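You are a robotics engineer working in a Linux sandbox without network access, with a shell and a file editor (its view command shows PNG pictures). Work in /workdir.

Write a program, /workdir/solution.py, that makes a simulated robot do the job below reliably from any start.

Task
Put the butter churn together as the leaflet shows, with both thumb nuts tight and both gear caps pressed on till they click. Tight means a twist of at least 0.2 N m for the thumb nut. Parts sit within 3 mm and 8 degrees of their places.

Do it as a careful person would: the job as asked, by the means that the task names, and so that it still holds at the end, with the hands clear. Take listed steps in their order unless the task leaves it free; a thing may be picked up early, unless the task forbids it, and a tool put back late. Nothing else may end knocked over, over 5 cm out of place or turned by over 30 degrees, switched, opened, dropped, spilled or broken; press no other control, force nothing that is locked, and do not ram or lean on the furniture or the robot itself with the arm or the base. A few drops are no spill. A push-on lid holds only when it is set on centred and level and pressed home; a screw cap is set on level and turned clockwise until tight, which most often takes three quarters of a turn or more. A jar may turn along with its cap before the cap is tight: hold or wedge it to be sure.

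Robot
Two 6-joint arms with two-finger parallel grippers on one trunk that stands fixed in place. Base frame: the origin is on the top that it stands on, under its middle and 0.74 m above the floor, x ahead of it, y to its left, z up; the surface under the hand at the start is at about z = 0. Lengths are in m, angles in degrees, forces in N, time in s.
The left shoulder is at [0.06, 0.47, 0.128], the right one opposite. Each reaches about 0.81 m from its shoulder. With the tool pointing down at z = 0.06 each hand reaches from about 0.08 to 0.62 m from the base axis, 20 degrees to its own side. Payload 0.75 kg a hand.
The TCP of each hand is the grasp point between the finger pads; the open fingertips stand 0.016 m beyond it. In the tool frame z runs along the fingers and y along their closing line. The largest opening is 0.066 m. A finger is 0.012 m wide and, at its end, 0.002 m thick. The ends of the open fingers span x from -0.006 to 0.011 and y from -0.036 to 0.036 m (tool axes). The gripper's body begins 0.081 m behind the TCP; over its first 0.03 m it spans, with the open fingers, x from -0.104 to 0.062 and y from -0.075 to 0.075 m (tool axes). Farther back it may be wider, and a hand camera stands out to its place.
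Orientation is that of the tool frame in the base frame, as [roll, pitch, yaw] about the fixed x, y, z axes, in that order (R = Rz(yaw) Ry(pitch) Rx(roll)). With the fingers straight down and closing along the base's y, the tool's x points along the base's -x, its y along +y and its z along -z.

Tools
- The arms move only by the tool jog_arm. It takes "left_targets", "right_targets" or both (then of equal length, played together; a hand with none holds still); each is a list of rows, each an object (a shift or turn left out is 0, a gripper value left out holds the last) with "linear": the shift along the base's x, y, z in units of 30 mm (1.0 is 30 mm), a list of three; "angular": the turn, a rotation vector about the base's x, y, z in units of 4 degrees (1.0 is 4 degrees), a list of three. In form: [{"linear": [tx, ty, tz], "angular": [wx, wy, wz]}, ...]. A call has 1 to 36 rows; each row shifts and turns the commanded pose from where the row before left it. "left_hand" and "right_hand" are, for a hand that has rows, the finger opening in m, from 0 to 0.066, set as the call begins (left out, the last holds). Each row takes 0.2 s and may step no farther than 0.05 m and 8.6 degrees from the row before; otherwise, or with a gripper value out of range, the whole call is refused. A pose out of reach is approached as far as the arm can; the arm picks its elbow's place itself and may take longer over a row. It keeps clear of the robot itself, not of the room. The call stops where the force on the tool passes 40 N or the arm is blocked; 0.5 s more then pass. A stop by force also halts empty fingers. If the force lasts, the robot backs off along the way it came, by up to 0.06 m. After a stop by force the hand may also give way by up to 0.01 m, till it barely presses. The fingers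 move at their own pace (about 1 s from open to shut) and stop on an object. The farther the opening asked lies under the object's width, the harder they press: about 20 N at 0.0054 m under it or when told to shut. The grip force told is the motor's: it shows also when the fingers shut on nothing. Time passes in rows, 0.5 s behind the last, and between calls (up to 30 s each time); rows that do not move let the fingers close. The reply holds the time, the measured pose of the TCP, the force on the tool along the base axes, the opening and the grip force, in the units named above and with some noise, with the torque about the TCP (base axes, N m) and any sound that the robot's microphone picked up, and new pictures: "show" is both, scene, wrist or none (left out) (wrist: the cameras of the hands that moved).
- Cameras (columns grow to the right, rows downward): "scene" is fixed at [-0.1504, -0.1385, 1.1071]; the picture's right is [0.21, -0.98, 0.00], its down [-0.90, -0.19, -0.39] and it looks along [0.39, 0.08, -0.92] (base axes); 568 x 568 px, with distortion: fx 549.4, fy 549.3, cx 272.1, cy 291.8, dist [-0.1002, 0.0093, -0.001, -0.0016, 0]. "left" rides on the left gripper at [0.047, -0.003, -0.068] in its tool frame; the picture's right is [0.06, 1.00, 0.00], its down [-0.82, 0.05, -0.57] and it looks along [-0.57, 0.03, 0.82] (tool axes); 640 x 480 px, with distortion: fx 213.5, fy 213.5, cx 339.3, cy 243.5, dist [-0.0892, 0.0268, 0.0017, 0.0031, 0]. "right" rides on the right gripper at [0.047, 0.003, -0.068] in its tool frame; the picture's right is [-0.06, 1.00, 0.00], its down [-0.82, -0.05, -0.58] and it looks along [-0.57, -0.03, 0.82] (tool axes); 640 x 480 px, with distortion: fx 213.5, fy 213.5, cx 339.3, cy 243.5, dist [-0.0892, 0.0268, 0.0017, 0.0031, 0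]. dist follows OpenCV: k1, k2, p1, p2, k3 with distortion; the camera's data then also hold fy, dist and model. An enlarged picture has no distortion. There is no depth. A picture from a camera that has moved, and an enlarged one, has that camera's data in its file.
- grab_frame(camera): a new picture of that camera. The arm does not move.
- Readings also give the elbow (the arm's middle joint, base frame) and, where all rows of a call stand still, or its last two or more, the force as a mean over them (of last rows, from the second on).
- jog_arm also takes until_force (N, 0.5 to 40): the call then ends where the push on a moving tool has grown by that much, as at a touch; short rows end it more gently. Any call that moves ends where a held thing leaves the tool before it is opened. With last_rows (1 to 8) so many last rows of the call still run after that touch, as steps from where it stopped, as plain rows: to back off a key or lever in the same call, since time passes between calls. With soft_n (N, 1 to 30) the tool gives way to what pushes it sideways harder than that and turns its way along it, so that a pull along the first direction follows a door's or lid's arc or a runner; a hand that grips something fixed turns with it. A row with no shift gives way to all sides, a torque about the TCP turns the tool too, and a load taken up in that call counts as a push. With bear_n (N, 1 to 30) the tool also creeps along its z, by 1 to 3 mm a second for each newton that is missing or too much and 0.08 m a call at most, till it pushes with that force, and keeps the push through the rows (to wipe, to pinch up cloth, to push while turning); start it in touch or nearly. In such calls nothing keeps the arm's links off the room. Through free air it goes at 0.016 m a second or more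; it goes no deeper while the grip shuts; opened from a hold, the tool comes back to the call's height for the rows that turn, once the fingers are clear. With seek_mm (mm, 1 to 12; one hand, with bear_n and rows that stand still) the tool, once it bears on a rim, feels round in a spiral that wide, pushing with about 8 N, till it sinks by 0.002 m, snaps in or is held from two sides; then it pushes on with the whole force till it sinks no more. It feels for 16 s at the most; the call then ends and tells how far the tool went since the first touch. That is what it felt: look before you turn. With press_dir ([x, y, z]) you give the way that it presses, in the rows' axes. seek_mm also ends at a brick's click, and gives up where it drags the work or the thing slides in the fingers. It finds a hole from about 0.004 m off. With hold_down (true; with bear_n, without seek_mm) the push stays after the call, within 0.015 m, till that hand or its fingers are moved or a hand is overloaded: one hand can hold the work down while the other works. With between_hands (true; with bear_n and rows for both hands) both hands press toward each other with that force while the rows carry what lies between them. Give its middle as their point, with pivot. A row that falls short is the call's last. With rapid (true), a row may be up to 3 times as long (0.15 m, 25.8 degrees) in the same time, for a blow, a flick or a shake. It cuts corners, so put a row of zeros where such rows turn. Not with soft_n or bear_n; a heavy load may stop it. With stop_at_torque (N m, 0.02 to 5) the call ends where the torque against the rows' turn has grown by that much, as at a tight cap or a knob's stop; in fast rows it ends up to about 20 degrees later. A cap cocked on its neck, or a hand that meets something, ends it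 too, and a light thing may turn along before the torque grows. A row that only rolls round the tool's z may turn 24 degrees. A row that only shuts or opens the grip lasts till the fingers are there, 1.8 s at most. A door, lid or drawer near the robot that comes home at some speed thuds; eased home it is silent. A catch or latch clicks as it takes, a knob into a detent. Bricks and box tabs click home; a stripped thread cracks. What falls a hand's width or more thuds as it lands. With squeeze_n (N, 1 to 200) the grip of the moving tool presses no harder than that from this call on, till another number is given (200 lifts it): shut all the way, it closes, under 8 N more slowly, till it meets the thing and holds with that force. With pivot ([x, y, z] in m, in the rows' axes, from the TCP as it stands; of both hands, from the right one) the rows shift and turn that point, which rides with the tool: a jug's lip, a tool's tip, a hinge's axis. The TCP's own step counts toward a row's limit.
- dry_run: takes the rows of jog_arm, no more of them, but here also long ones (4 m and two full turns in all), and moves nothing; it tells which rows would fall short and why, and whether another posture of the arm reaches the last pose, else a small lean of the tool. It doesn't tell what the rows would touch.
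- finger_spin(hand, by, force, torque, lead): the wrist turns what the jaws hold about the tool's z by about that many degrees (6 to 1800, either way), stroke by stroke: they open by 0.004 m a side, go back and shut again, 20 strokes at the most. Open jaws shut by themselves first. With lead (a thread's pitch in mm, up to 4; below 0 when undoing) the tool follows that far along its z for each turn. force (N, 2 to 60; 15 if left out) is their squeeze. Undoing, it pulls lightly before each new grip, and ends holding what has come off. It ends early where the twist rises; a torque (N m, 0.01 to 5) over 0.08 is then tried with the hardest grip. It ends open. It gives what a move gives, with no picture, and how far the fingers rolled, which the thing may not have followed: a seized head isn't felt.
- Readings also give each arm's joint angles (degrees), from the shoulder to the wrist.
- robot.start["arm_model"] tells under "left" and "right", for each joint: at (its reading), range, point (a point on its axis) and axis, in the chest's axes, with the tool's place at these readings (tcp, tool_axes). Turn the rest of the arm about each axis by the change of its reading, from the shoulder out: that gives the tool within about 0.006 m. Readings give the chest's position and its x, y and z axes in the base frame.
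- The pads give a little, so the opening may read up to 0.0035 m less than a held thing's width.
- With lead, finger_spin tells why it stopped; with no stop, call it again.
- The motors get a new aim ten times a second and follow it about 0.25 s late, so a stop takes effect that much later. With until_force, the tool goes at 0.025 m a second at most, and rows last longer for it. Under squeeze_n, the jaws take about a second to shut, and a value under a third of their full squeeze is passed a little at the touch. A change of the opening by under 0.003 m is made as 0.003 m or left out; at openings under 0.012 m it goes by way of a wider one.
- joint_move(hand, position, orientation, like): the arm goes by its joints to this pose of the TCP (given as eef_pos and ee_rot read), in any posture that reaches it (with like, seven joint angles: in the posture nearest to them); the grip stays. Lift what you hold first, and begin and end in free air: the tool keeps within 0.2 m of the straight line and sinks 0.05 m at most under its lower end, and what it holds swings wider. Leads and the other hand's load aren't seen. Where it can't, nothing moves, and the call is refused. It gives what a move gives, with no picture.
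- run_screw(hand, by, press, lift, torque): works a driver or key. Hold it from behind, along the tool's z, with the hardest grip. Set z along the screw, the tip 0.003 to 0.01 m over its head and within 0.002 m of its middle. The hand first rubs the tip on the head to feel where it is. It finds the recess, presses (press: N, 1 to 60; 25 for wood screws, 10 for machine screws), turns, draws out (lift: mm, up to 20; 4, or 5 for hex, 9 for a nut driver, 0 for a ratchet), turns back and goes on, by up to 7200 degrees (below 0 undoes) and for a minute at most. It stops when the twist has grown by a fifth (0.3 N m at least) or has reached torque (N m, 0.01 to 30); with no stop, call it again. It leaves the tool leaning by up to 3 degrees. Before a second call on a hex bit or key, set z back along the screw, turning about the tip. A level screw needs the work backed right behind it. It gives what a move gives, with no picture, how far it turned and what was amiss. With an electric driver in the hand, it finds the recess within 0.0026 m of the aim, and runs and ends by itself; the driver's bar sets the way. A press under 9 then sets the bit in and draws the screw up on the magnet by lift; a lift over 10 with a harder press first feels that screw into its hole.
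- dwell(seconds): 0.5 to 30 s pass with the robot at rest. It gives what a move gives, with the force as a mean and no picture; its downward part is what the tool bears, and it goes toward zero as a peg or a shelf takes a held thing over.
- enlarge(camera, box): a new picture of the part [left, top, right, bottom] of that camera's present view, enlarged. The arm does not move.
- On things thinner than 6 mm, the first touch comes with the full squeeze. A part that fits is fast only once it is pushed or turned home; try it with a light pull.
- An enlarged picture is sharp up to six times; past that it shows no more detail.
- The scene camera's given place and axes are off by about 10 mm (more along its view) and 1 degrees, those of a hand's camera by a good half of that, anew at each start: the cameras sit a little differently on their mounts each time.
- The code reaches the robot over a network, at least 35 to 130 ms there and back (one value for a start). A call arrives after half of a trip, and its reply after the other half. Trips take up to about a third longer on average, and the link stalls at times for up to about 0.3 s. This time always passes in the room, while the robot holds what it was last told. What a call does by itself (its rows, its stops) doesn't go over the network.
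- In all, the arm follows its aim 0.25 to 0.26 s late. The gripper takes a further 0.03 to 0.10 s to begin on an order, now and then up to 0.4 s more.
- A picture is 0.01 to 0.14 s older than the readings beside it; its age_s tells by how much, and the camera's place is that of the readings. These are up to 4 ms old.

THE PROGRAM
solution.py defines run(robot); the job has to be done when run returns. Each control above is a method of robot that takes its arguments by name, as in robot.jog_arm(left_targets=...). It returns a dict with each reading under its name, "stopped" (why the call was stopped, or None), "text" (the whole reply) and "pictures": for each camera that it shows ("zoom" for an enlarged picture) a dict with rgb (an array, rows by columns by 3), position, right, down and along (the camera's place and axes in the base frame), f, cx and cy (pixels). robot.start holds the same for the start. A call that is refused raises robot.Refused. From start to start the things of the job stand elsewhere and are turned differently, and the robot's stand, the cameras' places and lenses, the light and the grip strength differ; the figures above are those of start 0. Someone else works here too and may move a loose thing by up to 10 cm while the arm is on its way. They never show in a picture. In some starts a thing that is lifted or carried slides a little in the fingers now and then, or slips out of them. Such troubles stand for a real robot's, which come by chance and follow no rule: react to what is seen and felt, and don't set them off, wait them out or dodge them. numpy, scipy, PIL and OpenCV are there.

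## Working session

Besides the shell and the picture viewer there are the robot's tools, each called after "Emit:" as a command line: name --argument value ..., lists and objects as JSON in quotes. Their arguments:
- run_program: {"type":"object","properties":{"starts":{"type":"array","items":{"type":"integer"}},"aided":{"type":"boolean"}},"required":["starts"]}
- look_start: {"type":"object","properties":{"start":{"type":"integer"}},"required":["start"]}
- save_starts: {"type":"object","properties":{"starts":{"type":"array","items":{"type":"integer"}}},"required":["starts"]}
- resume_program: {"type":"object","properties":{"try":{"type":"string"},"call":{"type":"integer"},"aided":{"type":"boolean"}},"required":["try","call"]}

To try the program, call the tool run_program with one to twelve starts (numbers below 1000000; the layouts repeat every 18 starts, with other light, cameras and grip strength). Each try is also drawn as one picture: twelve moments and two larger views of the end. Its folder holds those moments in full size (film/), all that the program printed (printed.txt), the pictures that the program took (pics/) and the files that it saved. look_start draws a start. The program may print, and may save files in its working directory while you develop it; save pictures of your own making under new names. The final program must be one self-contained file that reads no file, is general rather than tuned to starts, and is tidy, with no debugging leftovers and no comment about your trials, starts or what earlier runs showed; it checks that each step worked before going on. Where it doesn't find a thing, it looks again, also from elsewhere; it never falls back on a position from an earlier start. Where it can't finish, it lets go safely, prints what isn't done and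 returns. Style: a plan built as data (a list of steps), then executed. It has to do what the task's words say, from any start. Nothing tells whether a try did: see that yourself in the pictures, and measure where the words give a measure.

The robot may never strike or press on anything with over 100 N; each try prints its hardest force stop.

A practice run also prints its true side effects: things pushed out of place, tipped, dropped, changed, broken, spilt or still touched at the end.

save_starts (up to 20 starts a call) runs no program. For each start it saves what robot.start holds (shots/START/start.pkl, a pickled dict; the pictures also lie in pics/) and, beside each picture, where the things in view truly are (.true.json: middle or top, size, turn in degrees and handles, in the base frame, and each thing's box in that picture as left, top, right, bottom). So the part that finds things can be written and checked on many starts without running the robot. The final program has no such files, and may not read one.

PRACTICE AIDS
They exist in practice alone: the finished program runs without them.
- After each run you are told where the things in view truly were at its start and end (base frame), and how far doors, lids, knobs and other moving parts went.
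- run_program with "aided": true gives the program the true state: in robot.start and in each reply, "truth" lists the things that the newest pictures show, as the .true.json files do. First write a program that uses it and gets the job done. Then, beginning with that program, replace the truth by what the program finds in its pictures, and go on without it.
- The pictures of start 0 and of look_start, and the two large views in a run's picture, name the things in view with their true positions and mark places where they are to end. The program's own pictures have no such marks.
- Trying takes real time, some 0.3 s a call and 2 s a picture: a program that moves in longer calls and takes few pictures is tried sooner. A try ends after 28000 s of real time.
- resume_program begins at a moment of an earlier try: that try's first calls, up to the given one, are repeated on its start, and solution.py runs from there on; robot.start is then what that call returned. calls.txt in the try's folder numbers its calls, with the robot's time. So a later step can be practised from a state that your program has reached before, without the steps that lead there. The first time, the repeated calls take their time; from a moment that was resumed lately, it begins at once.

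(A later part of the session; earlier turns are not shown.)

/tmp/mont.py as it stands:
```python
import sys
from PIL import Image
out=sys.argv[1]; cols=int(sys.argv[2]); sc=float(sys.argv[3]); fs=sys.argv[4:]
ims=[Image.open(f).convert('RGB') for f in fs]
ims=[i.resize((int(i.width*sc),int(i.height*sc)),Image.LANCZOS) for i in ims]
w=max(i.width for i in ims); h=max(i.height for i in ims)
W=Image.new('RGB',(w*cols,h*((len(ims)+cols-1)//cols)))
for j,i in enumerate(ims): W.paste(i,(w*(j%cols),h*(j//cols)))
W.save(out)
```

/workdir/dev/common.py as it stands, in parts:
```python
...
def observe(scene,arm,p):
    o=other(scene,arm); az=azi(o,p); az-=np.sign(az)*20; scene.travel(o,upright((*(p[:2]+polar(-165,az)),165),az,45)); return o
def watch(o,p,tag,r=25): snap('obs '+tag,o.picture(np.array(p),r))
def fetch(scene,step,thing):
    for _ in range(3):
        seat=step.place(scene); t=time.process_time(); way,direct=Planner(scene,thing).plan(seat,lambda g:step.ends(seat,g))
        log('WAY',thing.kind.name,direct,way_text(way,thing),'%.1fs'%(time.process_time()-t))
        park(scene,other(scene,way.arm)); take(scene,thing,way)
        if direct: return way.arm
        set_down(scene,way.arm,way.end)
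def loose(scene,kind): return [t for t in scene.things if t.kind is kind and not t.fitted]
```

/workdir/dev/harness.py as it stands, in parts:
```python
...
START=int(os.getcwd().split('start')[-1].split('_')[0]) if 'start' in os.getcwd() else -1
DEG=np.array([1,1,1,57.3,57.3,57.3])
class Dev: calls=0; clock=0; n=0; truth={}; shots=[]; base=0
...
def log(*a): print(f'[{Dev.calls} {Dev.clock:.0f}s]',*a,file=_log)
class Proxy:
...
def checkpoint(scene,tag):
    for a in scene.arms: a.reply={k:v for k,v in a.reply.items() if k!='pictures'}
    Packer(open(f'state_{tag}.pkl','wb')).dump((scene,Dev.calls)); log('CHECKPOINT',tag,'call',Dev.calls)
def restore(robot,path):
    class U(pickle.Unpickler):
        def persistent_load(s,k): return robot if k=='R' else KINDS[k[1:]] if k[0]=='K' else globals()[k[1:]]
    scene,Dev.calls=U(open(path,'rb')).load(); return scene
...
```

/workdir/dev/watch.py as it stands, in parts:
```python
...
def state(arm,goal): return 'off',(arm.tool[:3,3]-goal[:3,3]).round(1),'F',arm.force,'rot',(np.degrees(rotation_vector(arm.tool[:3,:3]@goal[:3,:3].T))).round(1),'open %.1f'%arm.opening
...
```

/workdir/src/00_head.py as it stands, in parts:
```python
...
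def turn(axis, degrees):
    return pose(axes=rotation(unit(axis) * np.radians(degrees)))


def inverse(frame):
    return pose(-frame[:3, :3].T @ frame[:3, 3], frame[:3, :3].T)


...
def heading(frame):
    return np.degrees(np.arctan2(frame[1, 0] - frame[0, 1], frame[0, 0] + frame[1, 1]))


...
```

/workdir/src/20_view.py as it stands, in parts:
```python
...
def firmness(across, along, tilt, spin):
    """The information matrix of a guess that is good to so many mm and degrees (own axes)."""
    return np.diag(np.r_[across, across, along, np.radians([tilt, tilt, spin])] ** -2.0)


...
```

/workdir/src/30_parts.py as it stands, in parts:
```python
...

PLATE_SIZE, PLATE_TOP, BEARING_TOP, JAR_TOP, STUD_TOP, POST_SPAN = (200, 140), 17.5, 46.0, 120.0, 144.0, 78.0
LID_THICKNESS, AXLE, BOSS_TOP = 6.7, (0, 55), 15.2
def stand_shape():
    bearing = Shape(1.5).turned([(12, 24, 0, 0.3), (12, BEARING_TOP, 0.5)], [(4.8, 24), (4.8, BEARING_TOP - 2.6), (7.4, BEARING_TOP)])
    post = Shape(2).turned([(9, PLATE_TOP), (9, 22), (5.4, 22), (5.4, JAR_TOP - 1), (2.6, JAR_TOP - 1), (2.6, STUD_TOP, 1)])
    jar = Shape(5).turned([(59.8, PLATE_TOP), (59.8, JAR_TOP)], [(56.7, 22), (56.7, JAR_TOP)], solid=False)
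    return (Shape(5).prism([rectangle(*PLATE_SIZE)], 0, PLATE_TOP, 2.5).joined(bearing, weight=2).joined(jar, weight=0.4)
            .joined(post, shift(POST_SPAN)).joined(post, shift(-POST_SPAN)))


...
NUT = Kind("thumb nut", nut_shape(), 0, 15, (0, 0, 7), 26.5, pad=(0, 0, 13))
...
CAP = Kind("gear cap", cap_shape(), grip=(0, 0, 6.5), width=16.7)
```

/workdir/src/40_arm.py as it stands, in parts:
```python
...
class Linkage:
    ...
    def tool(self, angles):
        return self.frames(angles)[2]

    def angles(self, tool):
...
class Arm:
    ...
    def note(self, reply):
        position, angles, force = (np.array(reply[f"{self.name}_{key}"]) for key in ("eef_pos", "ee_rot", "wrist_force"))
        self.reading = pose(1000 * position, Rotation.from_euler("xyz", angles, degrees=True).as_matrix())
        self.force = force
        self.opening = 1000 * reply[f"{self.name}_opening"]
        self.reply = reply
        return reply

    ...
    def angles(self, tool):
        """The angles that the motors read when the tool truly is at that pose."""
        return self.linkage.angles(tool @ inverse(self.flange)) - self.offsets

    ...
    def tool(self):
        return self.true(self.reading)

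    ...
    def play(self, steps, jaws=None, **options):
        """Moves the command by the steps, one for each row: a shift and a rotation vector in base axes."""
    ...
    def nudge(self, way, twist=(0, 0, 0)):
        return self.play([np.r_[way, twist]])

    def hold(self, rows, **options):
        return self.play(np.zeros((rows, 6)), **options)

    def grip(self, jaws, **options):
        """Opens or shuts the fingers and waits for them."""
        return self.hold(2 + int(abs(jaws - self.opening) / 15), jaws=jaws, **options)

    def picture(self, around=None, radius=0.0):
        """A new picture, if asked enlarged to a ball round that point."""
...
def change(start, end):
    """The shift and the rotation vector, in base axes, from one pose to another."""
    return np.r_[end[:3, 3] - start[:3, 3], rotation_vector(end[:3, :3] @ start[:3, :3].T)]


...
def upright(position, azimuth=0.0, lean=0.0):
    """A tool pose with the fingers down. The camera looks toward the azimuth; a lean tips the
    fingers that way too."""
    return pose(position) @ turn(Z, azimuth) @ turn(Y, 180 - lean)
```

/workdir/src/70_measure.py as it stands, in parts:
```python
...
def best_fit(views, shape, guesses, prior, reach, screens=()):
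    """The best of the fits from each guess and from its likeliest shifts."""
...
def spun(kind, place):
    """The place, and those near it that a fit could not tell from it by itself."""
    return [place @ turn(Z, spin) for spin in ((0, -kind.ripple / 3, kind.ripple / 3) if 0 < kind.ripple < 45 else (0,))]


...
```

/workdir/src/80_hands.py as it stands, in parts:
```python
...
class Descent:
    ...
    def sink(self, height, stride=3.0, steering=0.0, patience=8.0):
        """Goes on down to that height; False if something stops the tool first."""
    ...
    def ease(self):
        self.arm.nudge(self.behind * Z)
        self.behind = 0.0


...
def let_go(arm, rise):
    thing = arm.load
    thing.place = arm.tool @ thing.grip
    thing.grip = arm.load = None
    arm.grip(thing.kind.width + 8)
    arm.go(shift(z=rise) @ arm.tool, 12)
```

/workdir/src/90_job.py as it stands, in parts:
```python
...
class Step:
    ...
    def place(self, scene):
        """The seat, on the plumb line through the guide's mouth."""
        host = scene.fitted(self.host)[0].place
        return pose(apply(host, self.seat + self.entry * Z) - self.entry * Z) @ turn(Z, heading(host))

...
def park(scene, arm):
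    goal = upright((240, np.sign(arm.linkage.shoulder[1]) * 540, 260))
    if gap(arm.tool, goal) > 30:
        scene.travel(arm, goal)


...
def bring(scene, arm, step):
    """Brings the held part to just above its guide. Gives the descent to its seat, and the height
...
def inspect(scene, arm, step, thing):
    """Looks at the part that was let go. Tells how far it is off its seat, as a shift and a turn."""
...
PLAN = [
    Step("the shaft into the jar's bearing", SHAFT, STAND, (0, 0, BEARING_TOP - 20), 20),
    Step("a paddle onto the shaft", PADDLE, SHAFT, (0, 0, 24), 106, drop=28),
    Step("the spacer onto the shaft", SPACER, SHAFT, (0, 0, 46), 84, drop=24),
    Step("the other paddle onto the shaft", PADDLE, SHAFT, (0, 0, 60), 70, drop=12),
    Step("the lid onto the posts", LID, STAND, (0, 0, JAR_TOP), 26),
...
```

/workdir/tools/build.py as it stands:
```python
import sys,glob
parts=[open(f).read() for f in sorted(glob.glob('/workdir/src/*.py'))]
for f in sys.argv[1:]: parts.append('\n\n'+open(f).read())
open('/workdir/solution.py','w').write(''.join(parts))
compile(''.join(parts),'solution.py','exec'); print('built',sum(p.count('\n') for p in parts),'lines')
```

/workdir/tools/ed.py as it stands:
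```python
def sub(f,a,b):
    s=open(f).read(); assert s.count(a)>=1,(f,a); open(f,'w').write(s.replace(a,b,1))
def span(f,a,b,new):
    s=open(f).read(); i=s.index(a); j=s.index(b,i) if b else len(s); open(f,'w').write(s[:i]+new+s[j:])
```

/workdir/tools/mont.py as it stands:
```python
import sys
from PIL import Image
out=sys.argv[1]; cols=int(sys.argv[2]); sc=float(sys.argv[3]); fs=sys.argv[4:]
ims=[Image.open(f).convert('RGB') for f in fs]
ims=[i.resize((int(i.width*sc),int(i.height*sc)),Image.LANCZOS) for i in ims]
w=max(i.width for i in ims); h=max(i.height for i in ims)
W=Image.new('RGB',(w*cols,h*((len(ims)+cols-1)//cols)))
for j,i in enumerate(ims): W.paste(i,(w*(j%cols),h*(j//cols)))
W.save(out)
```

View /tmp/m.png

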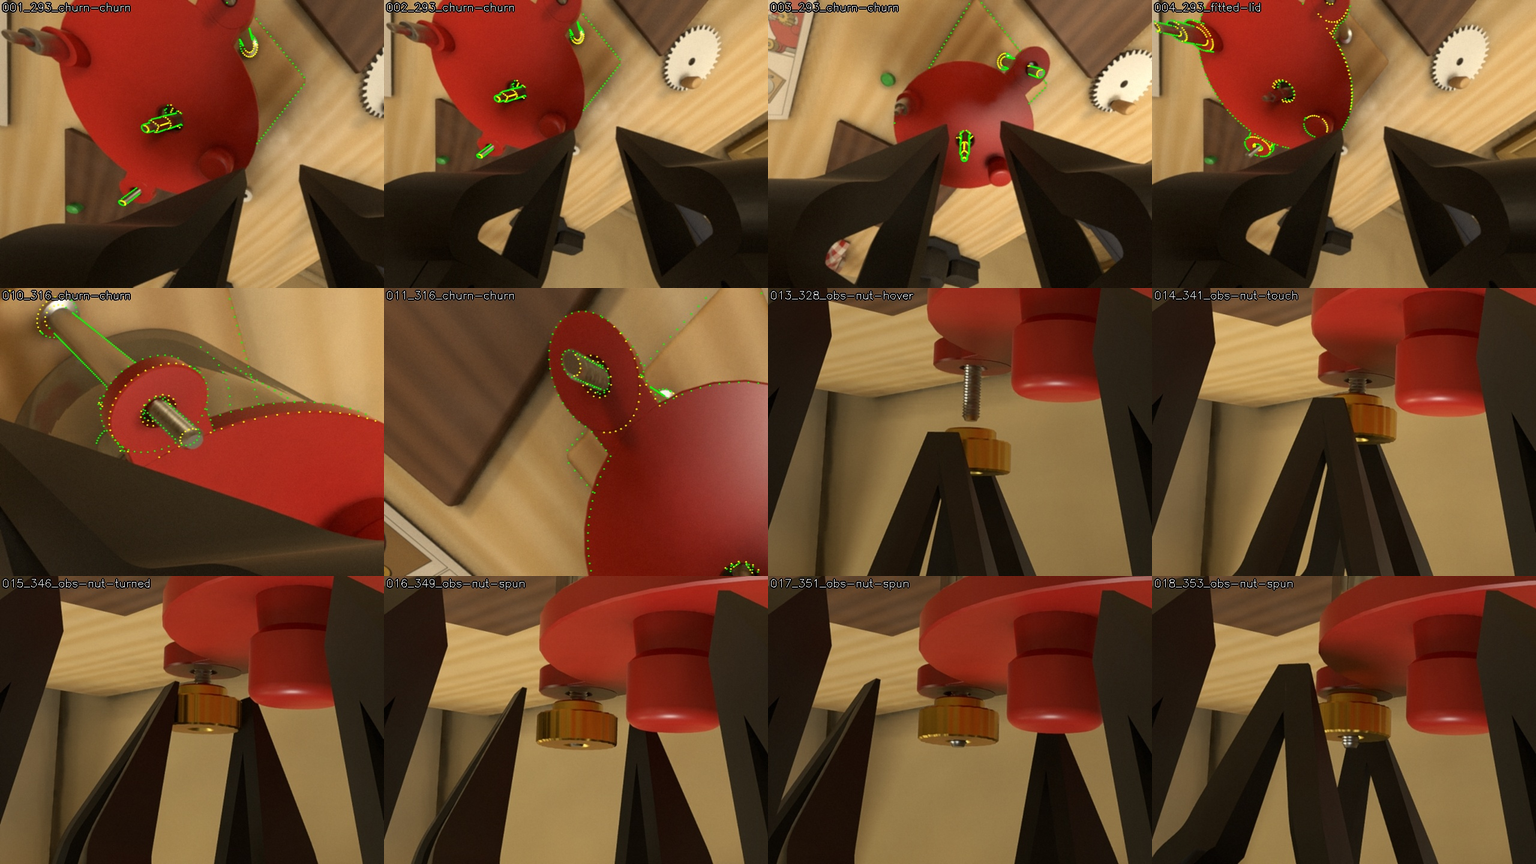

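```bash
cd /workdir && python3 - <<'EOF'
exec(open('/workdir/tools/ed.py').read())
sub('src/30_parts.py','120.0, 144.0, 78.0','120.0, 145.0, 78.0')
sub('src/30_parts.py','(2.6, JAR_TOP - 1), (2.6, STUD_TOP, 1)','(2.8, JAR_TOP - 1), (2.8, STUD_TOP, 0.8)')
sub('src/40_arm.py','''    def hold(self''','''    def roll(self, degrees, stride=12.0, **options):
        """Turns the hand about its own axis, clockwise as seen from the wrist."""
        count = int(np.ceil(abs(degrees) / stride))
        return self.play([np.r_[0, 0, 0, self.reading[:3, 2] * np.radians(degrees / count)]] * count, **options)

    def hold(self''')
sub('src/40_arm.py','''        self.force = force
''','''        self.force, self.twist = force, reply[f"{self.name}_wrist_torque"] @ self.reading[:3, 2]
''')
EOF
cat > dev/e7.py <<'EOF'
def snapfit(scene,step,th):
    seat=step.place(scene); th.place=seat@turn(Z,heading(inverse(seat)@th.place)); th.fitted=True
def finish(scene,arm,step,th,o=None):
    let_go(arm,step.entry+30)
    if o: watch(o,step.place(scene)[:3,3]+10*Z,'free',35); park(scene,o)
    f,d=inspect(scene,arm,step,th); log('INSPECT',f.score,d*DEG); snapfit(scene,step,th); checkpoint(scene,f'done{PLAN.index(step)}')
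def run(robot):
    robot=Proxy(robot); scene=restore(robot,f'/workdir/runs/015_start{START}/state_spun2.pkl'); L,R=scene.arms
    arm=R; th=arm.load; arm.nudge(2*Z); arm.grip(0); log('grip',arm.reply['right_grip_force'])
    for k in range(8): arm.roll(3); log('twist %.3f'%arm.twist,'spin %.1f'%arm.linkage.angles(arm.reading)[5])
    arm.roll(-6); log('twist %.3f'%arm.twist)
    arm.picture(); log([t for t in Dev.truth if 'nut' in t['name'] or 'lid'==t['name'][-3:]])
    finish(scene,arm,PLAN[6],th,L)
    for i in (5,7,8,9,10,11):
        step=PLAN[i]; th=loose(scene,step.kind)[0]; Dev.verbose=0
        arm=fetch(scene,step,th); D,drop=bring(scene,arm,step); c=step.place(scene)[:3,3]; o=None
        if i>5:
            try: o=observe(scene,arm,c); watch(o,c+step.entry*Z,'hover',35)
            except Setback as e: log(e); o=None
        checkpoint(scene,f'hover{i}'); Dev.verbose=i>5
        D.sink(-1.5,2.5)
        if o: watch(o,c+10*Z,'touch',35)
        if step.kind is NUT:
            if D.height>12: return
            arm.roll(100); log('rolled',*state(arm,D.goal)); D.ease()
            for k in range(5):
                r=arm.note(robot.finger_spin(hand=arm.name,by=1800,lead=1.0,torque=0.35)); log('spun',*state(arm,D.goal))
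                if r['stopped']: break
        elif step.kind is CAP:
            for n in (10,18,26,30):
                r=arm.hold(12,bear_n=n); log('bear',n,*state(arm,D.goal))
                if 'click' in r['text']: break
            if o: watch(o,c+10*Z,'pressed',35)
            for k in range(12):
                if arm.force[2]<4: break
                arm.nudge(np.clip(arm.force[2]/3,1.5,8)*Z); log('ease',*state(arm,D.goal))
        else: D.ease()
        finish(scene,arm,step,th,o)
EOF
python3 tools/build.py dev/harness.py dev/watch.py dev/common.py dev/e7.py
```

```text
built 1607 lines
```

Emit:
resume_program --try "015_start12" --call 353 --aided true

```text
start 12: the program crashed; ended at 1122 s after 294 calls; force stops 0; side effects: none; picture: runs/016_start12/film.png
truly, at the start (base frame, m): churn stand middle [0.268, 0.01, 0.072], turned -90.0 degrees; dasher shaft middle [0.347, 0.372, 0.081], turned -84.0 degrees; churn paddle middle [0.215, 0.338, 0.023], turned -84.0 degrees; churn paddle middle [0.308, 0.204, 0.023], turned -148.0 degrees; paddle spacer middle [0.113, 0.211, 0.007], turned -170.0 degrees; churn lid middle [0.354, -0.211, 0.031], turned 92.0 degrees; shaft bushing middle [0.16, 0.095, 0.008], turned -112.0 degrees; small gear middle [0.327, -0.472, 0.006], turned 38.0 degrees; crank wheel middle [0.11, -0.162, 0.023], turned 125.0 degrees; gear cap middle [0.378, 0.303, 0.019], turned 143.0 degrees; thumb nut middle [0.228, -0.384, 0.019], turned 91.0 degrees; gear cap middle [0.376, 0.055, 0.007], turned -112.0 degrees; thumb nut middle [0.255, -0.315, 0.019], turned 108.0 degrees; dasher board middle [0.281, 0.281, 0.018], turned -84.0 degrees; lid board middle [0.298, -0.256, 0.006], turned -87.0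 degrees; churn leaflet middle [0.568, 0.002, 0.133], turned -91.0 degrees
truly, at the end (base frame, m): churn stand middle [0.273, 0.009, 0.072], turned -92.0 degrees; dasher shaft middle [0.273, 0.009, 0.091], turned -96.0 degrees; churn paddle middle [0.273, 0.009, 0.061], turned -96.0 degrees; churn paddle middle [0.274, 0.009, 0.097], turned 174.0 degrees; paddle spacer middle [0.273, 0.01, 0.079], turned -159.0 degrees; churn lid middle [0.275, 0.009, 0.137], turned -92.0 degrees; shaft bushing middle [0.274, 0.009, 0.126], turned -87.0 degrees; small gear middle [0.276, -0.475, 0.006], turned 32.0 degrees; crank wheel middle [0.33, 0.007, 0.158], turned -92.0 degrees; gear cap middle [0.378, 0.303, 0.019], turned 143.0 degrees; thumb nut middle [0.276, 0.087, 0.133], turned -87.0 degrees; gear cap middle [0.376, 0.055, 0.007], turned -112.0 degrees; thumb nut middle [0.271, -0.069, 0.133], turned -153.0 degrees; blue t-shirt middle [0.286, -0.618, 0.028], its own corners (two of the hem, then the upper outer ends) [[0.224, -0.599, 0.002], [0.254, -0.685, 0.002], [0.284, -0.712, 0.001], [0.244, -0.534, 0.001]], the middle of its top edge [0.388, -0.637, 0.002], 20% lying open; lid board middle [0.298, -0.256, 0.006], turned -87.0 degrees; napkin middle [0.333, 0.66, 0.022], its own corners [[0.332, 0.554, 0.001], [0.273, 0.622, 0.001], [0.4, 0.739, 0.001], [0.357, 0.665, 0.043]], 23% lying open
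Traceback (most recent call last):
  File "solution.py", line 1585, in run
    arm=fetch(scene,step,th); D,drop=bring(scene,arm,step); c=step.place(scene)[:3,3]; o=None
                                     ~~~~~^^^^^^^^^^^^^^^^
  File "solution.py", line 1409, in bring
    scene.travel(arm, hover)
    ~~~~~~~~~~~~^^^^^^^^^^^^
  File "solution.py", line 1052, in travel
    raise Setback(f"the {arm.name} arm was stopped on its way")
<run_path>.Setback: the right arm was stopped on its way
```

```bash
cd /workdir; cat runs/016_start12/log.txt | cut -c1-230 | grep -v "fit load\|^\[[0-9 s]*\]      [0-9.]* off" ; grep -n "      [0-9.]* off" runs/016_start12/log.txt | cut -c1-110 | awk 'NR%2==0'
```

```text
[355 533s] grip 25.0
[356 534s] twist -0.128 spin 7.8
[357 535s] twist -0.159 spin 10.5
[358 536s] twist -0.187 spin 13.5
[359 536s] twist -0.101 spin 16.5
[360 537s] twist -0.096 spin 19.7
[361 538s] twist -0.171 spin 22.7
[362 539s] twist 0.016 spin 25.9
[363 539s] twist -0.034 spin 29.1
[364 540s] twist 0.071
[365 540s] [{'name': 'churn lid', 'centre': [0.274, 0.007, 0.137], 'size': [0.183, 0.126, 0.038], 'yaw': -91.0, 'tilt': 0, 'foot_top_z': [0.118, 0.156]}, {'name': 'thumb nut', 'centre': [0.228, -0.384, 0.019], 'size': [0.027, 0.02
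[374 555s] fit churn churn s=0.41 n=677 d= [ 2.44  6.57  1.2  -0.03  0.05 -1.53] at [278.5   5.3   2. ] tilt 0.1 0.7s
[374 555s] fit fitted thumb nut s=0.57 n=186 d= [-0.3  -0.01  0.21  0.3   0.08 10.27] at [276.4 -73.1 128.8] tilt 0.3 0.3s
[374 555s] INSPECT 0.5655095636356787 [-0.3  -0.01  0.21  0.3   0.08 10.27]
[374 555s] CHECKPOINT done6 call 374
[388 555s] WAY thumb nut False right cost 7.3 jaws 42 pick az 31 slant 0 slack 28 | end az 120 slant 0 slack 38 at [120. -48.   0.] 6.4s
[393 572s] fit loose thumb nut s=0.40 n=195 d= [-1.99 -5.77  1.11  0.3  -0.14  0.31] at [ 233.8 -385.9   13.1] tilt 0.3 0.1s
[397 576s] approach 13.0 in 3: off [-0.1 -0.5 14.1] F [ 0.7 -1.1  0.3] rot [-0.   0.1 -0.2] open 42.9
[400 578s] sink 0.3 True in 3: off [ 0.1  0.6 -0.2] F [0.8 0.2 0.9] rot [ 0.1 -0.2  0. ] open 42.9 behind 0.1
[410 592s] approach 8.0 in 4: off [-0.7 -0.3  9.4] F [-0.3  0.5  0.4] rot [ 0.   0.1 -0.2] open 24.9
[413 594s] sink -2.0 False in 3: off [-1.3  0.5  2.9] F [ 1.1 -1.3  9.6] rot [ 0.1 -0.  -0.1] open 24.9 behind 2.6
[416 597s] WAY thumb nut True left cost 8.6 jaws 42 pick az -165 slant 0 slack 23 | end az -62 slant 0 slack 29 at [281.  83. 129.] 1.2s
[422 614s] fit loose thumb nut s=0.50 n=169 d= [-0.    0.08 -0.8   0.98 -0.65 -1.12] at [118.7 -47.9   2.1] tilt 1.1 0.1s
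[430 621s] approach 13.0 in 7: off [ 0.3 -1.4 13.8] F [-0.2 -1.2 -0.4] rot [-0.2  0.1 -0. ] open 42.9
[433 623s] sink 0.3 True in 3: off [ 0.9 -0.4  0.3] F [ 0.3 -0.1  1.8] rot [-0.6 -0.1 -0. ] open 42.9 behind 3.2
[443 637s] fit churn churn s=0.38 n=416 d= [-0.79 -0.55 -1.62  0.2  -0.04 -0.21] at [277.9   6.1   0.4] tilt 0.2 0.6s
[466 655s] approach 23.0 in 21: off [ 0.6  0.1 24. ] F [ 1.7 -0.5  0.2] rot [-0.1 -0.1  0.2] open 24.9
[466 655s] CHECKPOINT hover5 call 466
[476 663s] sink -1.5 False in 10: off [0.4 0.7 6.3] F [-1.2  1.8 11.1] rot [-0.3 -0.3  0.1] open 24.9 behind 5.0
[477 665s] rolled off [1.8 0.  6.1] F [0.7 1.4 4.4] rot [ -0.2  -0.  -98.6] open 24.9
[479 736s]   >> finger_spin None fingers rolled: 770.0 | strokes: 5
[479 736s] spun off [ 1.6  0.9 -2.8] F [ 0.5  0.3 -0.1] rot [  -0.8    1.5 -149.7] open 65.5
[480 804s]   >> finger_spin None fingers rolled: 540.0 | strokes: 4
[480 804s] spun off [-0.9  2.3 -2.6] F [ 0.5 -0.5  0.8] rot [  -0.6    1.7 -151.9] open 65.5
[481 871s]   >> finger_spin None fingers rolled: 540.0 | strokes: 4
[481 871s] spun off [ 1.3  1.3 -1.2] F [-0.5  1.1  0.2] rot [   0.1    1.1 -153.1] open 65.9
[482 930s]   >> finger_spin the twist at the wrist rose to the torque asked for fingers rolled: 237.0 | strokes: 4 | stopped: the twist at the wrist rose to the torque asked for
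[482 930s] spun off [ 0.1 -3.   0.5] F [0.7 0.1 0.2] rot [  0.4   1.7 -26.3] open 65.5
[489 936s] fit churn churn s=0.41 n=759 d= [-2.13 -0.53  1.7  -0.12 -0.12  0.48] at [277.5   8.3   2.1] tilt 0.2 0.6s
[489 936s] fit fitted thumb nut s=0.60 n=185 d= [-0.04 -0.48 -1.25  0.13  0.03  1.58] at [279.2  86.7 127.4] tilt 0.1 0.4s
[489 936s] INSPECT 0.60163380730745 [-0.04 -0.48 -1.25  0.13  0.03  1.58]
[489 936s] CHECKPOINT done5 call 489
[489 936s] WAY bushing True left cost 8.1 jaws 41 pick az -82 slant 10 slack 30 | end az -31 slant 10 slack 23 at [278.   9. 120.] 1.4s
[494 947s] fit loose bushing s=0.57 n=226 d= [ 0.26  4.41  0.85  0.52 -0.38  4.91] at [164.   93.1   0.8] tilt 0.6 0.1s
[500 954s] approach 9.0 in 5: off [ 0.8 -0.2 10.2] F [ 0.3 -0.9  1. ] rot [-0.1 -0.1  0.3] open 40.7
[502 956s] sink 0.3 True in 2: off [ 0.9 -0.2 -0.7] F [ 0.5 -0.5  1. ] rot [ 0.  -0.1 -0.1] open 40.7 behind 0.0
[512 968s] fit churn churn s=0.38 n=610 d= [-0.66  0.62 -0.5   0.08  0.06 -0.14] at [278.1   8.9   1.6] tilt 0.1 0.7s
[512 968s] fit fitted shaft s=0.72 n=175 d= [ 0.2  -0.26 -0.12  0.01 -0.05 -4.88] at [277.8   8.7  27.4] tilt 0.1 0.2s
[520 975s] approach 41.8 in 6: off [-0.2 -0.4 42.4] F [ 0.2 -1.3  0.5] rot [-0.3 -0.   0.1] open 23.6
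[522 980s] CHECKPOINT hover7 call 522
[542 996s] sink -1.5 False in 20: off [ 0.2  0.2 -0.2] F [-0.9  1.6 10.8] rot [-0.3 -0.1  0.2] open 23.6 behind 5.6
[553 1008s] fit churn churn s=0.42 n=820 d= [ 0.14 -0.12  0.22 -0.02 -0.07 -0.12] at [278.    8.8   1.8] tilt 0.1 0.6s
[553 1008s] fit fitted bushing s=0.61 n=140 d= [ 0.13 -0.22 -0.1   0.18 -0.32  4.9 ] at [277.6   8.7 119.8] tilt 0.4 0.2s
[553 1008s] INSPECT 0.6125450808775347 [ 0.13 -0.22 -0.1   0.18 -0.32  4.9 ]
[553 1008s] CHECKPOINT done7 call 553
[553 1008s] WAY crank wheel True right cost 9.2 jaws 34 pick az -145 slant 10 slack 39 | end az -1 slant 10 slack 15 at [333.   8. 137.] 0.4s
[559 1027s] fit loose crank wheel s=0.63 n=418 d= [-3.77 -3.8   2.57  0.31  0.51  0.06] at [ 115.3 -162.9    2.6] tilt 0.6 0.2s
[574 1039s] approach 18.0 in 14: off [-0.  -0.9 18.6] F [ 0.7  0.2 -0.8] rot [-0.1 -0.3  0.3] open 33.8
[578 1042s] sink 0.3 True in 4: off [-2.   2.1 -0.3] F [-0.4  0.9  0.8] rot [ 0.9  0.1 -0.2] open 33.8 behind 3.1
[584 1056s]   >> jog_arm None right hand out of reach, approached as far as the arm can: row 5 (row 5: the arm is stretched; short by 0.003 m and 0.0 degrees)
[589 1061s] fit churn churn s=0.46 n=315 d= [ 2.23  0.58  0.37  0.05  0.02 -0.14] at [278.5   6.5   2.2] tilt 0.1 0.4s
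[589 1061s] fit fitted lid s=0.47 n=282 d= [-0.1  -0.01 -0.09 -0.01  0.17 -0.07] at [278.4   6.6 122.1] tilt 0.2 0.1s
[596 1067s] approach 26.8 in 5: off [-0.   0.3 27.2] F [3.2 4.8 1.1] rot [-0.1  0.2 -0.3] open 16.3
[598 1072s] CHECKPOINT hover8 call 598
[619 1089s] sink -1.5 True in 21: off [-0.4 -0.2 -1.2] F [1.8 2.9 7.8] rot [ 1.7 -0.8  0.7] open 16.3 behind 8.1
[630 1100s] fit churn churn s=0.40 n=657 d= [ 0.02 -0.25  0.41 -0.01  0.04 -0.63] at [278.3   6.5   2.6] tilt 0.0 0.6s
[630 1100s] fit fitted crank wheel s=0.70 n=486 d= [-0.72  1.1  -1.42 -0.22  0.57 -0.92] at [334.4   5.  136.3] tilt 0.6 0.4s
[630 1100s] INSPECT 0.6988947794579508 [-0.72  1.1  -1.42 -0.22  0.57 -0.92]
[630 1100s] CHECKPOINT done8 call 630
[630 1100s] WAY small gear True right cost 8.5 jaws 50 pick az -37 slant 0 slack 35 | end az 8 slant 0 slack 13 at [278.   6. 137.] 0.3s
[635 1109s] fit loose small gear s=0.78 n=278 d= [ 4.24 -4.22  0.17  0.04  0.26 -0.12] at [ 332.9 -472.7    0.2] tilt 0.3 0.1s
[639 1114s] approach 11.5 in 3: off [ 0.6 -0.2 12.4] F [0.4 0.8 1.2] rot [ 0.1 -0.1  0.1] open 50.0
[642 1116s] sink 0.3 True in 3: off [0.6 1.  0.1] F [0.4 0.  1.3] rot [-0.2 -0.1  0. ] open 50.0 behind 1.2
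[647 1122s]   >> jog_arm stopped in row 5 (right hand): the held thing left the tool; the commanded pose is now the measured one stopped in row 5 (right hand): the held thing left the tool; the commanded pose is now the measured o
60:[524 982s]      2.5 off [-0.7  0.2 35.2] F [ 0.5 -1.   0.8] rot [ 0.1  0.1 -0. ] open 23.6 behind 0.0
62:[526 983s]      2.5 off [-0.6  0.2 30. ] F [ 0.8 -0.7  2.1] rot [ 0.1  0.1 -0.1] open 23.6 behind 0.0
64:[528 985s]      2.5 off [-0.8  0.2 25.7] F [ 0.7 -0.8  0.9] rot [ 0.1  0.1 -0.3] open 23.6 behind 0.7
66:[530 986s]      2.5 off [-0.4 -0.1 22. ] F [-0.7 -0.4  2. ] rot [-0.1  0.1 -0.2] open 23.6 behind 1.8
68:[532 988s]      2.5 off [-1.1  0.6 15. ] F [ 0.  -1.2  1.1] rot [-0.   0.1 -0.3] open 23.6 behind 0.0
70:[534 990s]      2.5 off [-1.   0.6 11.4] F [ 1.2 -0.9  0.7] rot [-0.1  0.1 -0.1] open 23.6 behind 1.3
72:[536 991s]      2.5 off [-1.1  0.7  8. ] F [-0.4 -1.2  1.1] rot [-0.1  0.1 -0.1] open 23.6 behind 2.6
74:[538 993s]      2.5 off [0.2 0.5 4.2] F [ 1.3 -0.3  0.6] rot [-0.3 -0.1 -0.2] open 23.6 behind 3.3
76:[540 994s]      2.5 off [ 0.2  0.3 -0.1] F [-0.4  0.1  4.7] rot [-0.1 -0.   0.1] open 23.6 behind 3.4
78:[542 996s]      1.9 off [ 0.2  0.2 -0.2] F [-0.9  1.6 10.8] rot [-0.3 -0.1  0.2] open 23.6 behind 6.2
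97:[600 1074s]      2.5 off [-0.1  0.4 23.1] F [3.2 5.6 2. ] rot [-0.1  0.3 -0. ] open 16.3 behind 0.8
99:[602 1076s]      2.5 off [-0.3  0.2 17.8] F [2.9 6.2 0.9] rot [-0.1  0.2  0.2] open 16.3 behind 0.4
101:[604 1077s]      2.5 off [-0.4  0.3 13.7] F [2.4 5.2 0.5] rot [-0.1  0.2  0.4] open 16.3 behind 1.1
103:[606 1079s]      2.5 off [-0.5  0.3 11.1] F [3.7 4.3 2.3] rot [0.2 0.  0.4] open 16.3 behind 3.2
105:[608 1080s]      2.5 off [-0.2  0.2  9.3] F [3.8 5.9 3.3] rot [ 0.7 -0.3  0.4] open 16.3 behind 5.6
107:[610 1082s]      2.5 off [-0.1  0.4  2.4] F [3.4 6.1 1.3] rot [ 0.5 -0.2  0.5] open 16.3 behind 2.7
109:[612 1083s]      1.5 off [-0.1  0.3 -0.9] F [4.3 5.9 3. ] rot [ 0.6 -0.3  0.6] open 16.3 behind 2.9
111:[614 1085s]      1.5 off [-0.3  0.2 -0.9] F [3.1 6.  4.1] rot [ 0.9 -0.5  0.6] open 16.3 behind 5.3
113:[616 1086s]      1.5 off [-0.3  0.1 -0.8] F [2.4 3.4 3.5] rot [ 1.1 -0.6  0.6] open 16.3 behind 7.1
115:[618 1088s]      1.5 off [-0.4 -0.  -1. ] F [2.1 3.5 6.1] rot [ 1.4 -0.7  0.6] open 16.3 behind 8.5
```

```bash
cd /workdir && grep "^\[365" runs/016_start12/log.txt; grep "^\[647" runs/016_start12/log.txt | cut -c150-; python3 tools/mont.py /tmp/m.png 4 0.6 $(ls runs/016_start12/dbg/*obs*.jpg) $(ls runs/016_start12/dbg/*fitted-{crank,bush}*.jpg) $(ls runs/016_start12/dbg/*small-gear*.jpg | tail -1)
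```

```text
[365 540s] [{'name': 'churn lid', 'centre': [0.274, 0.007, 0.137], 'size': [0.183, 0.126, 0.038], 'yaw': -91.0, 'tilt': 0, 'foot_top_z': [0.118, 0.156]}, {'name': 'thumb nut', 'centre': [0.228, -0.384, 0.019], 'size': [0.027, 0.026, 0.014], 'yaw': 91.0, 'tilt': 0, 'foot_top_z': [0.012, 0.026]}, {'name': 'thumb nut', 'centre': [0.271, -0.071, 0.133], 'size': [0.027, 0.026, 0.014], 'yaw': -153.0, 'tilt': 0, 'foot_top_z': [0.126, 0.14]}]
ght hand): the held thing left the tool; the commanded pose is now the measured one
```

View /tmp/m.png

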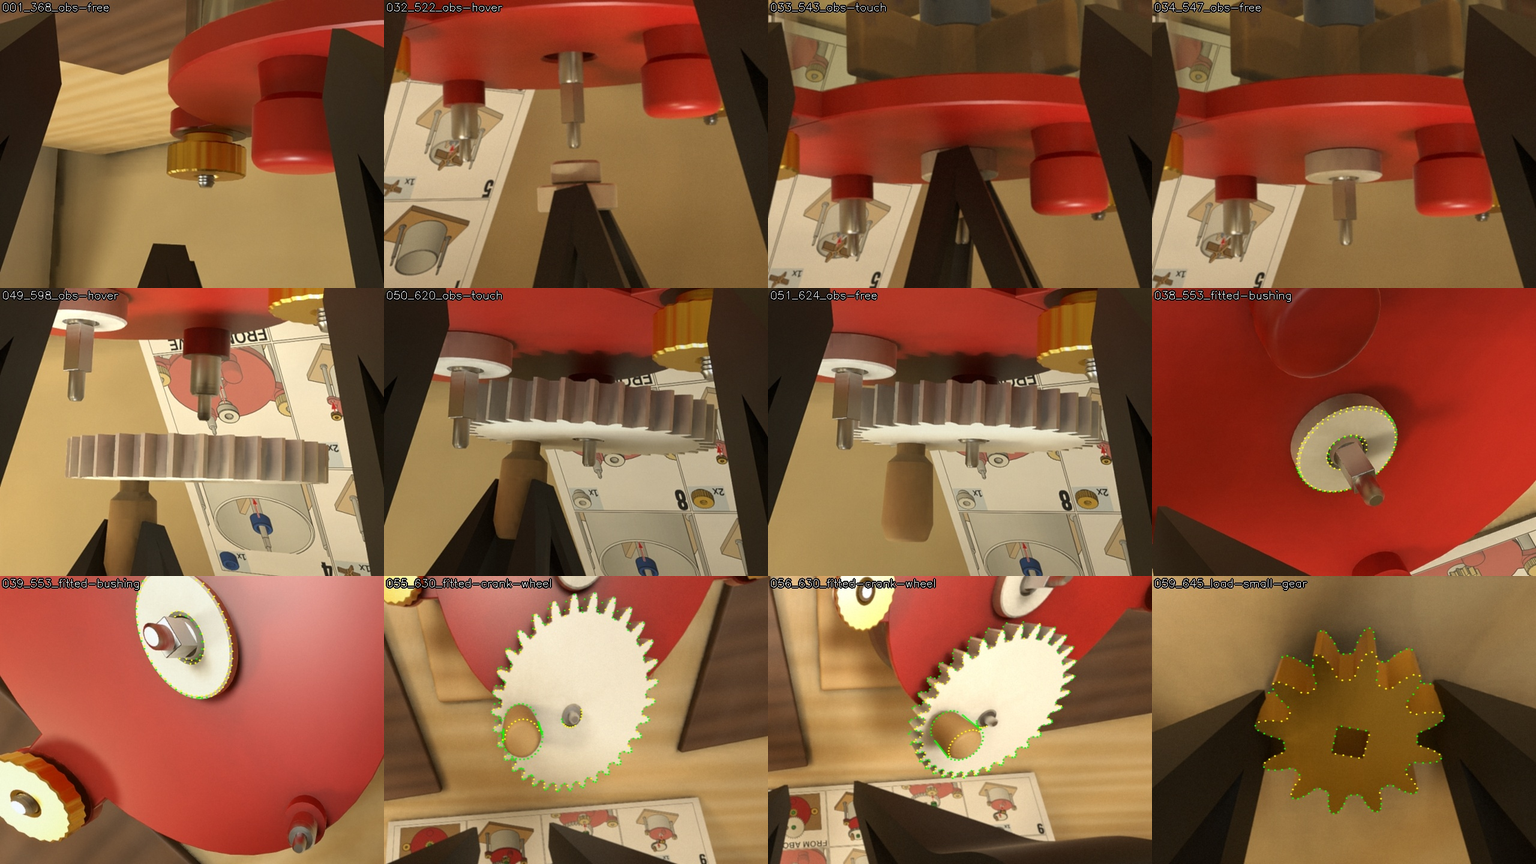

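```bash
cd /workdir && cat > dev/e8.py <<'EOF'
def run(robot):
    robot=Proxy(robot); scene=restore(robot,f'/workdir/runs/015_start{START}/state_spun2.pkl'); L,R=scene.arms
    arm=R; th=arm.load; th.grip=arm.load=None
    def tr():
        arm.picture(); n=[t for t in Dev.truth if 'nut' in t['name'] and t['centre'][2]>0.1][0]; l=[t for t in Dev.truth if t['name']=='churn lid'][0]
        return f"nut {n['yaw']} {n['centre']} lid {l['yaw']} spin {arm.linkage.angles(arm.reading)[5]:.1f} twist {arm.twist:.2f} F {arm.force} open {arm.opening:.1f}"
    log(tr())
    p=PLAN[6].place(scene); v=arm.picture(p[:3,3]+7*Z,30)
    f=best_fit([v],NUT.shape,spun(NUT,p),firmness(10,2,1,8),12); log('nut in tool',(inverse(v.tool)@f.place)[:3,3])
    goal=upright(f.place[:3,3]+20*Z,heading(arm.tool@turn(Y,180)))
    for k in range(4): arm.nudge(0.7*change(arm.tool,goal)[:3],0.5*change(arm.tool,goal)[3:])
    log(*state(arm,goal)); arm.roll(-100); out=[]
    for k in range(6): arm.roll(4); out.append(arm.twist)
    log('free',np.array(out),tr()); arm.grip(0); log(tr())
    for k in range(16):
        for j in range(2): arm.roll(5); out.append(arm.twist)
        log(np.array(out[-2:]),tr())
        if arm.twist<-0.5: break
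    for k in range(4):
        for j in range(3): arm.roll(-3); out.append(arm.twist)
        log(np.array(out[-3:]),tr())
EOF
python3 tools/build.py dev/harness.py dev/watch.py dev/common.py dev/e8.py
```

```text
built 1590 lines
```

Emit:
resume_program --try "015_start12" --call 353 --aided true

```text
start 12: the program crashed; ended at 530 s after 1 calls; force stops 0; side effects: none; picture: runs/017_start12/film.png
truly, at the start (base frame, m): churn stand middle [0.268, 0.01, 0.072], turned -90.0 degrees; dasher shaft middle [0.347, 0.372, 0.081], turned -84.0 degrees; churn paddle middle [0.215, 0.338, 0.023], turned -84.0 degrees; churn paddle middle [0.308, 0.204, 0.023], turned -148.0 degrees; paddle spacer middle [0.113, 0.211, 0.007], turned -170.0 degrees; churn lid middle [0.354, -0.211, 0.031], turned 92.0 degrees; shaft bushing middle [0.16, 0.095, 0.008], turned -112.0 degrees; small gear middle [0.327, -0.472, 0.006], turned 38.0 degrees; crank wheel middle [0.11, -0.162, 0.023], turned 125.0 degrees; gear cap middle [0.378, 0.303, 0.019], turned 143.0 degrees; thumb nut middle [0.228, -0.384, 0.019], turned 91.0 degrees; gear cap middle [0.376, 0.055, 0.007], turned -112.0 degrees; thumb nut middle [0.255, -0.315, 0.019], turned 108.0 degrees; dasher board middle [0.281, 0.281, 0.018], turned -84.0 degrees; lid board middle [0.298, -0.256, 0.006], turned -87.0 degrees; churn leaflet middle [0.568, 0.002, 0.133], turned -91.0 degrees
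truly, at the end (base frame, m): churn stand middle [0.272, 0.006, 0.072], turned -93.0 degrees; dasher shaft middle [0.272, 0.006, 0.091], turned -97.0 degrees; churn paddle middle [0.272, 0.007, 0.061], turned -97.0 degrees; churn paddle middle [0.272, 0.007, 0.097], turned 173.0 degrees; paddle spacer middle [0.272, 0.007, 0.079], turned -160.0 degrees; churn lid middle [0.274, 0.007, 0.137], turned -93.0 degrees; small gear middle [0.327, -0.472, 0.006], turned 38.0 degrees; crank wheel middle [0.11, -0.162, 0.023], turned 125.0 degrees; gear cap middle [0.378, 0.303, 0.019], turned 143.0 degrees; thumb nut middle [0.228, -0.384, 0.019], turned 91.0 degrees; gear cap middle [0.376, 0.055, 0.007], turned -112.0 degrees; thumb nut middle [0.268, -0.072, 0.133], turned -122.0 degrees; lid board middle [0.298, -0.256, 0.006], turned -87.0 degrees; dasher board middle [0.281, 0.281, 0.018], turned -84.0 degrees; churn leaflet middle [0.568, 0.002, 0.133], turned -91.0 degrees
Traceback (most recent call last):
  File "solution.py", line 1576, in run
    log(tr())
        ~~^^
  File "solution.py", line 1575, in tr
    return f"nut {n['yaw']} {n['centre']} lid {l['yaw']} spin {arm.linkage.angles(arm.reading)[5]:.1f} twist {arm.twist:.2f} F {arm.force} open {arm.opening:.1f}"
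                                                                                                              ^^^^^^^^^
AttributeError: 'Arm' object has no attribute 'twist'
```

```bash
cd /workdir; cat runs/017_start12/log.txt | cut -c1-230
```

```text
(no output)
```

```bash
cd /workdir && sed -i 's/scene,Dev.calls=U(open(path,.rb.)).load(); return scene/scene,Dev.calls=U(open(path,"rb")).load()\n    for a in scene.arms: a.twist=0.0\n    return scene/' dev/harness.py && python3 tools/build.py dev/harness.py dev/watch.py dev/common.py dev/e8.py
```

```text
built 1592 lines
```

Emit:
resume_program --try "015_start12" --call 353 --aided true

```text
start 12: the program ran to its end; ended at 579 s after 80 calls; force stops 0; side effects: churn nut is still touched; picture: runs/018_start12/film.png
truly, at the start (base frame, m): churn stand middle [0.268, 0.01, 0.072], turned -90.0 degrees; dasher shaft middle [0.347, 0.372, 0.081], turned -84.0 degrees; churn paddle middle [0.215, 0.338, 0.023], turned -84.0 degrees; churn paddle middle [0.308, 0.204, 0.023], turned -148.0 degrees; paddle spacer middle [0.113, 0.211, 0.007], turned -170.0 degrees; churn lid middle [0.354, -0.211, 0.031], turned 92.0 degrees; shaft bushing middle [0.16, 0.095, 0.008], turned -112.0 degrees; small gear middle [0.327, -0.472, 0.006], turned 38.0 degrees; crank wheel middle [0.11, -0.162, 0.023], turned 125.0 degrees; gear cap middle [0.378, 0.303, 0.019], turned 143.0 degrees; thumb nut middle [0.228, -0.384, 0.019], turned 91.0 degrees; gear cap middle [0.376, 0.055, 0.007], turned -112.0 degrees; thumb nut middle [0.255, -0.315, 0.019], turned 108.0 degrees; dasher board middle [0.281, 0.281, 0.018], turned -84.0 degrees; lid board middle [0.298, -0.256, 0.006], turned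 -87.0 degrees; churn leaflet middle [0.568, 0.002, 0.133], turned -91.0 degrees
truly, at the end (base frame, m): churn stand middle [0.272, 0.006, 0.072], turned -93.0 degrees; churn paddle middle [0.272, 0.007, 0.061], turned -97.0 degrees; churn paddle middle [0.272, 0.007, 0.097], turned 173.0 degrees; paddle spacer middle [0.272, 0.007, 0.079], turned -160.0 degrees; churn lid middle [0.274, 0.007, 0.137], turned -93.0 degrees; shaft bushing middle [0.16, 0.095, 0.008], turned -112.0 degrees; small gear middle [0.327, -0.472, 0.006], turned 38.0 degrees; crank wheel middle [0.11, -0.162, 0.023], turned 125.0 degrees; gear cap middle [0.378, 0.303, 0.019], turned 143.0 degrees; thumb nut middle [0.228, -0.384, 0.019], turned 91.0 degrees; gear cap middle [0.376, 0.055, 0.007], turned -112.0 degrees; thumb nut middle [0.268, -0.071, 0.133], turned 120.0 degrees; lid board middle [0.298, -0.256, 0.006], turned -87.0 degrees; dasher board middle [0.281, 0.281, 0.018], turned -84.0 degrees; churn leaflet middle [0.568, 0.002, 0.133], turned -91.0 degrees
```

```bash
cd /workdir; cat runs/018_start12/log.txt | cut -c1-230
```

```text
[354 530s] nut -122.0 [0.268, -0.072, 0.133] lid -93.0 spin 5.1 twist 0.00 F [ 0.7 -0.2 -0.4] open 60.0
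[355 530s] fit run thumb nut s=0.65 n=97 d= [ 3.23  0.93  1.   -0.36  0.53 -1.31] at [272.8 -73.4 128.5] tilt 0.6 0.1s
[355 530s] nut in tool [-3.1   0.53 14.94]
[359 534s] off [ 0.3 -0.7 -0.4] F [-1.9 -2.3 -0.5] rot [-0.2 -0.  -0. ] open 60.0
[367 541s] free [-0.01 -0.02 -0.   -0.02 -0.05 -0.04] nut -122.0 [0.268, -0.072, 0.133] lid -93.0 spin -74.7 twist -0.04 F [-0.7 -2.8 -0.6] open 60.0
[369 543s] nut -122.0 [0.268, -0.072, 0.133] lid -93.0 spin -74.8 twist 0.01 F [-1.5 -4.   2. ] open 25.3
[372 545s] [-0.09 -0.06] nut -131.0 [0.268, -0.072, 0.133] lid -93.0 spin -64.9 twist -0.06 F [-1.4 -3.8 -0.6] open 25.3
[375 546s] [-0.08 -0.04] nut -141.0 [0.268, -0.072, 0.133] lid -93.0 spin -54.7 twist -0.04 F [-2.8 -4.4  4.5] open 25.3
[378 548s] [-0.08 -0.06] nut -151.0 [0.268, -0.072, 0.133] lid -93.0 spin -44.5 twist -0.06 F [-2.6 -4.7  3.2] open 25.3
[381 550s] [-0.08 -0.08] nut -160.0 [0.268, -0.072, 0.133] lid -93.0 spin -34.5 twist -0.08 F [-3.7 -6.2  0.8] open 25.1
[384 552s] [-0.07 -0.06] nut -170.0 [0.268, -0.072, 0.133] lid -93.0 spin -24.2 twist -0.06 F [-3.9 -6.6  0.4] open 25.1
[387 553s] [-0.06 -0.1 ] nut -179.0 [0.268, -0.072, 0.133] lid -93.0 spin -14.1 twist -0.10 F [-2.6 -4.9  0. ] open 25.1
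[390 555s] [-0.07 -0.1 ] nut 172.0 [0.268, -0.072, 0.133] lid -93.0 spin -4.0 twist -0.10 F [-3.2 -6.7 -1.3] open 25.1
[393 556s] [-0.04 -0.1 ] nut 163.0 [0.268, -0.071, 0.133] lid -93.0 spin 6.2 twist -0.10 F [-3.4 -4.7 -0.1] open 25.1
[396 558s] [-0.06 -0.07] nut 153.0 [0.268, -0.071, 0.133] lid -93.0 spin 16.5 twist -0.07 F [-4.2 -6.  -0.5] open 25.1
[399 560s] [-0.07 -0.11] nut 144.0 [0.268, -0.071, 0.133] lid -93.0 spin 26.4 twist -0.11 F [-2.9 -3.6  0.3] open 25.1
[402 562s] [-0.1  -0.08] nut 134.0 [0.268, -0.071, 0.133] lid -93.0 spin 36.9 twist -0.08 F [-2.  -3.1  0.6] open 25.1
[405 563s] [-0.09 -0.11] nut 124.0 [0.268, -0.071, 0.133] lid -93.0 spin 46.9 twist -0.11 F [-2.8 -3.7 -0.3] open 25.1
[408 565s] [-0.1 -0.1] nut 115.0 [0.268, -0.071, 0.133] lid -93.0 spin 56.8 twist -0.10 F [-2.1 -1.1 -1.3] open 25.3
[411 566s] [-0.17 -0.2 ] nut 107.0 [0.268, -0.071, 0.133] lid -93.0 spin 67.1 twist -0.20 F [-1.4 -2.4  0.4] open 25.3
[414 568s] [-0.24 -0.26] nut 100.0 [0.268, -0.071, 0.133] lid -93.0 spin 77.0 twist -0.26 F [-1.6 -2.9  0.1] open 25.3
[417 570s] [-0.37 -0.31] nut 97.0 [0.268, -0.071, 0.133] lid -93.0 spin 86.9 twist -0.31 F [-2.5 -1.6 -0.5] open 25.5
[421 572s] [0.12 0.14 0.18] nut 97.0 [0.268, -0.071, 0.133] lid -93.0 spin 79.3 twist 0.18 F [-1.7 -0.7 -0.1] open 25.1
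[425 574s] [0.22 0.28 0.2 ] nut 101.0 [0.268, -0.071, 0.133] lid -93.0 spin 70.3 twist 0.20 F [-3.1 -2.7 -0.6] open 25.3
[429 577s] [0.21 0.18 0.18] nut 110.0 [0.268, -0.071, 0.133] lid -93.0 spin 61.3 twist 0.18 F [-3.2 -3.4  1.7] open 25.3
[433 579s] [0.15 0.13 0.13] nut 120.0 [0.268, -0.071, 0.133] lid -93.0 spin 51.6 twist 0.13 F [-2.2 -2.1  3.5] open 25.3
```

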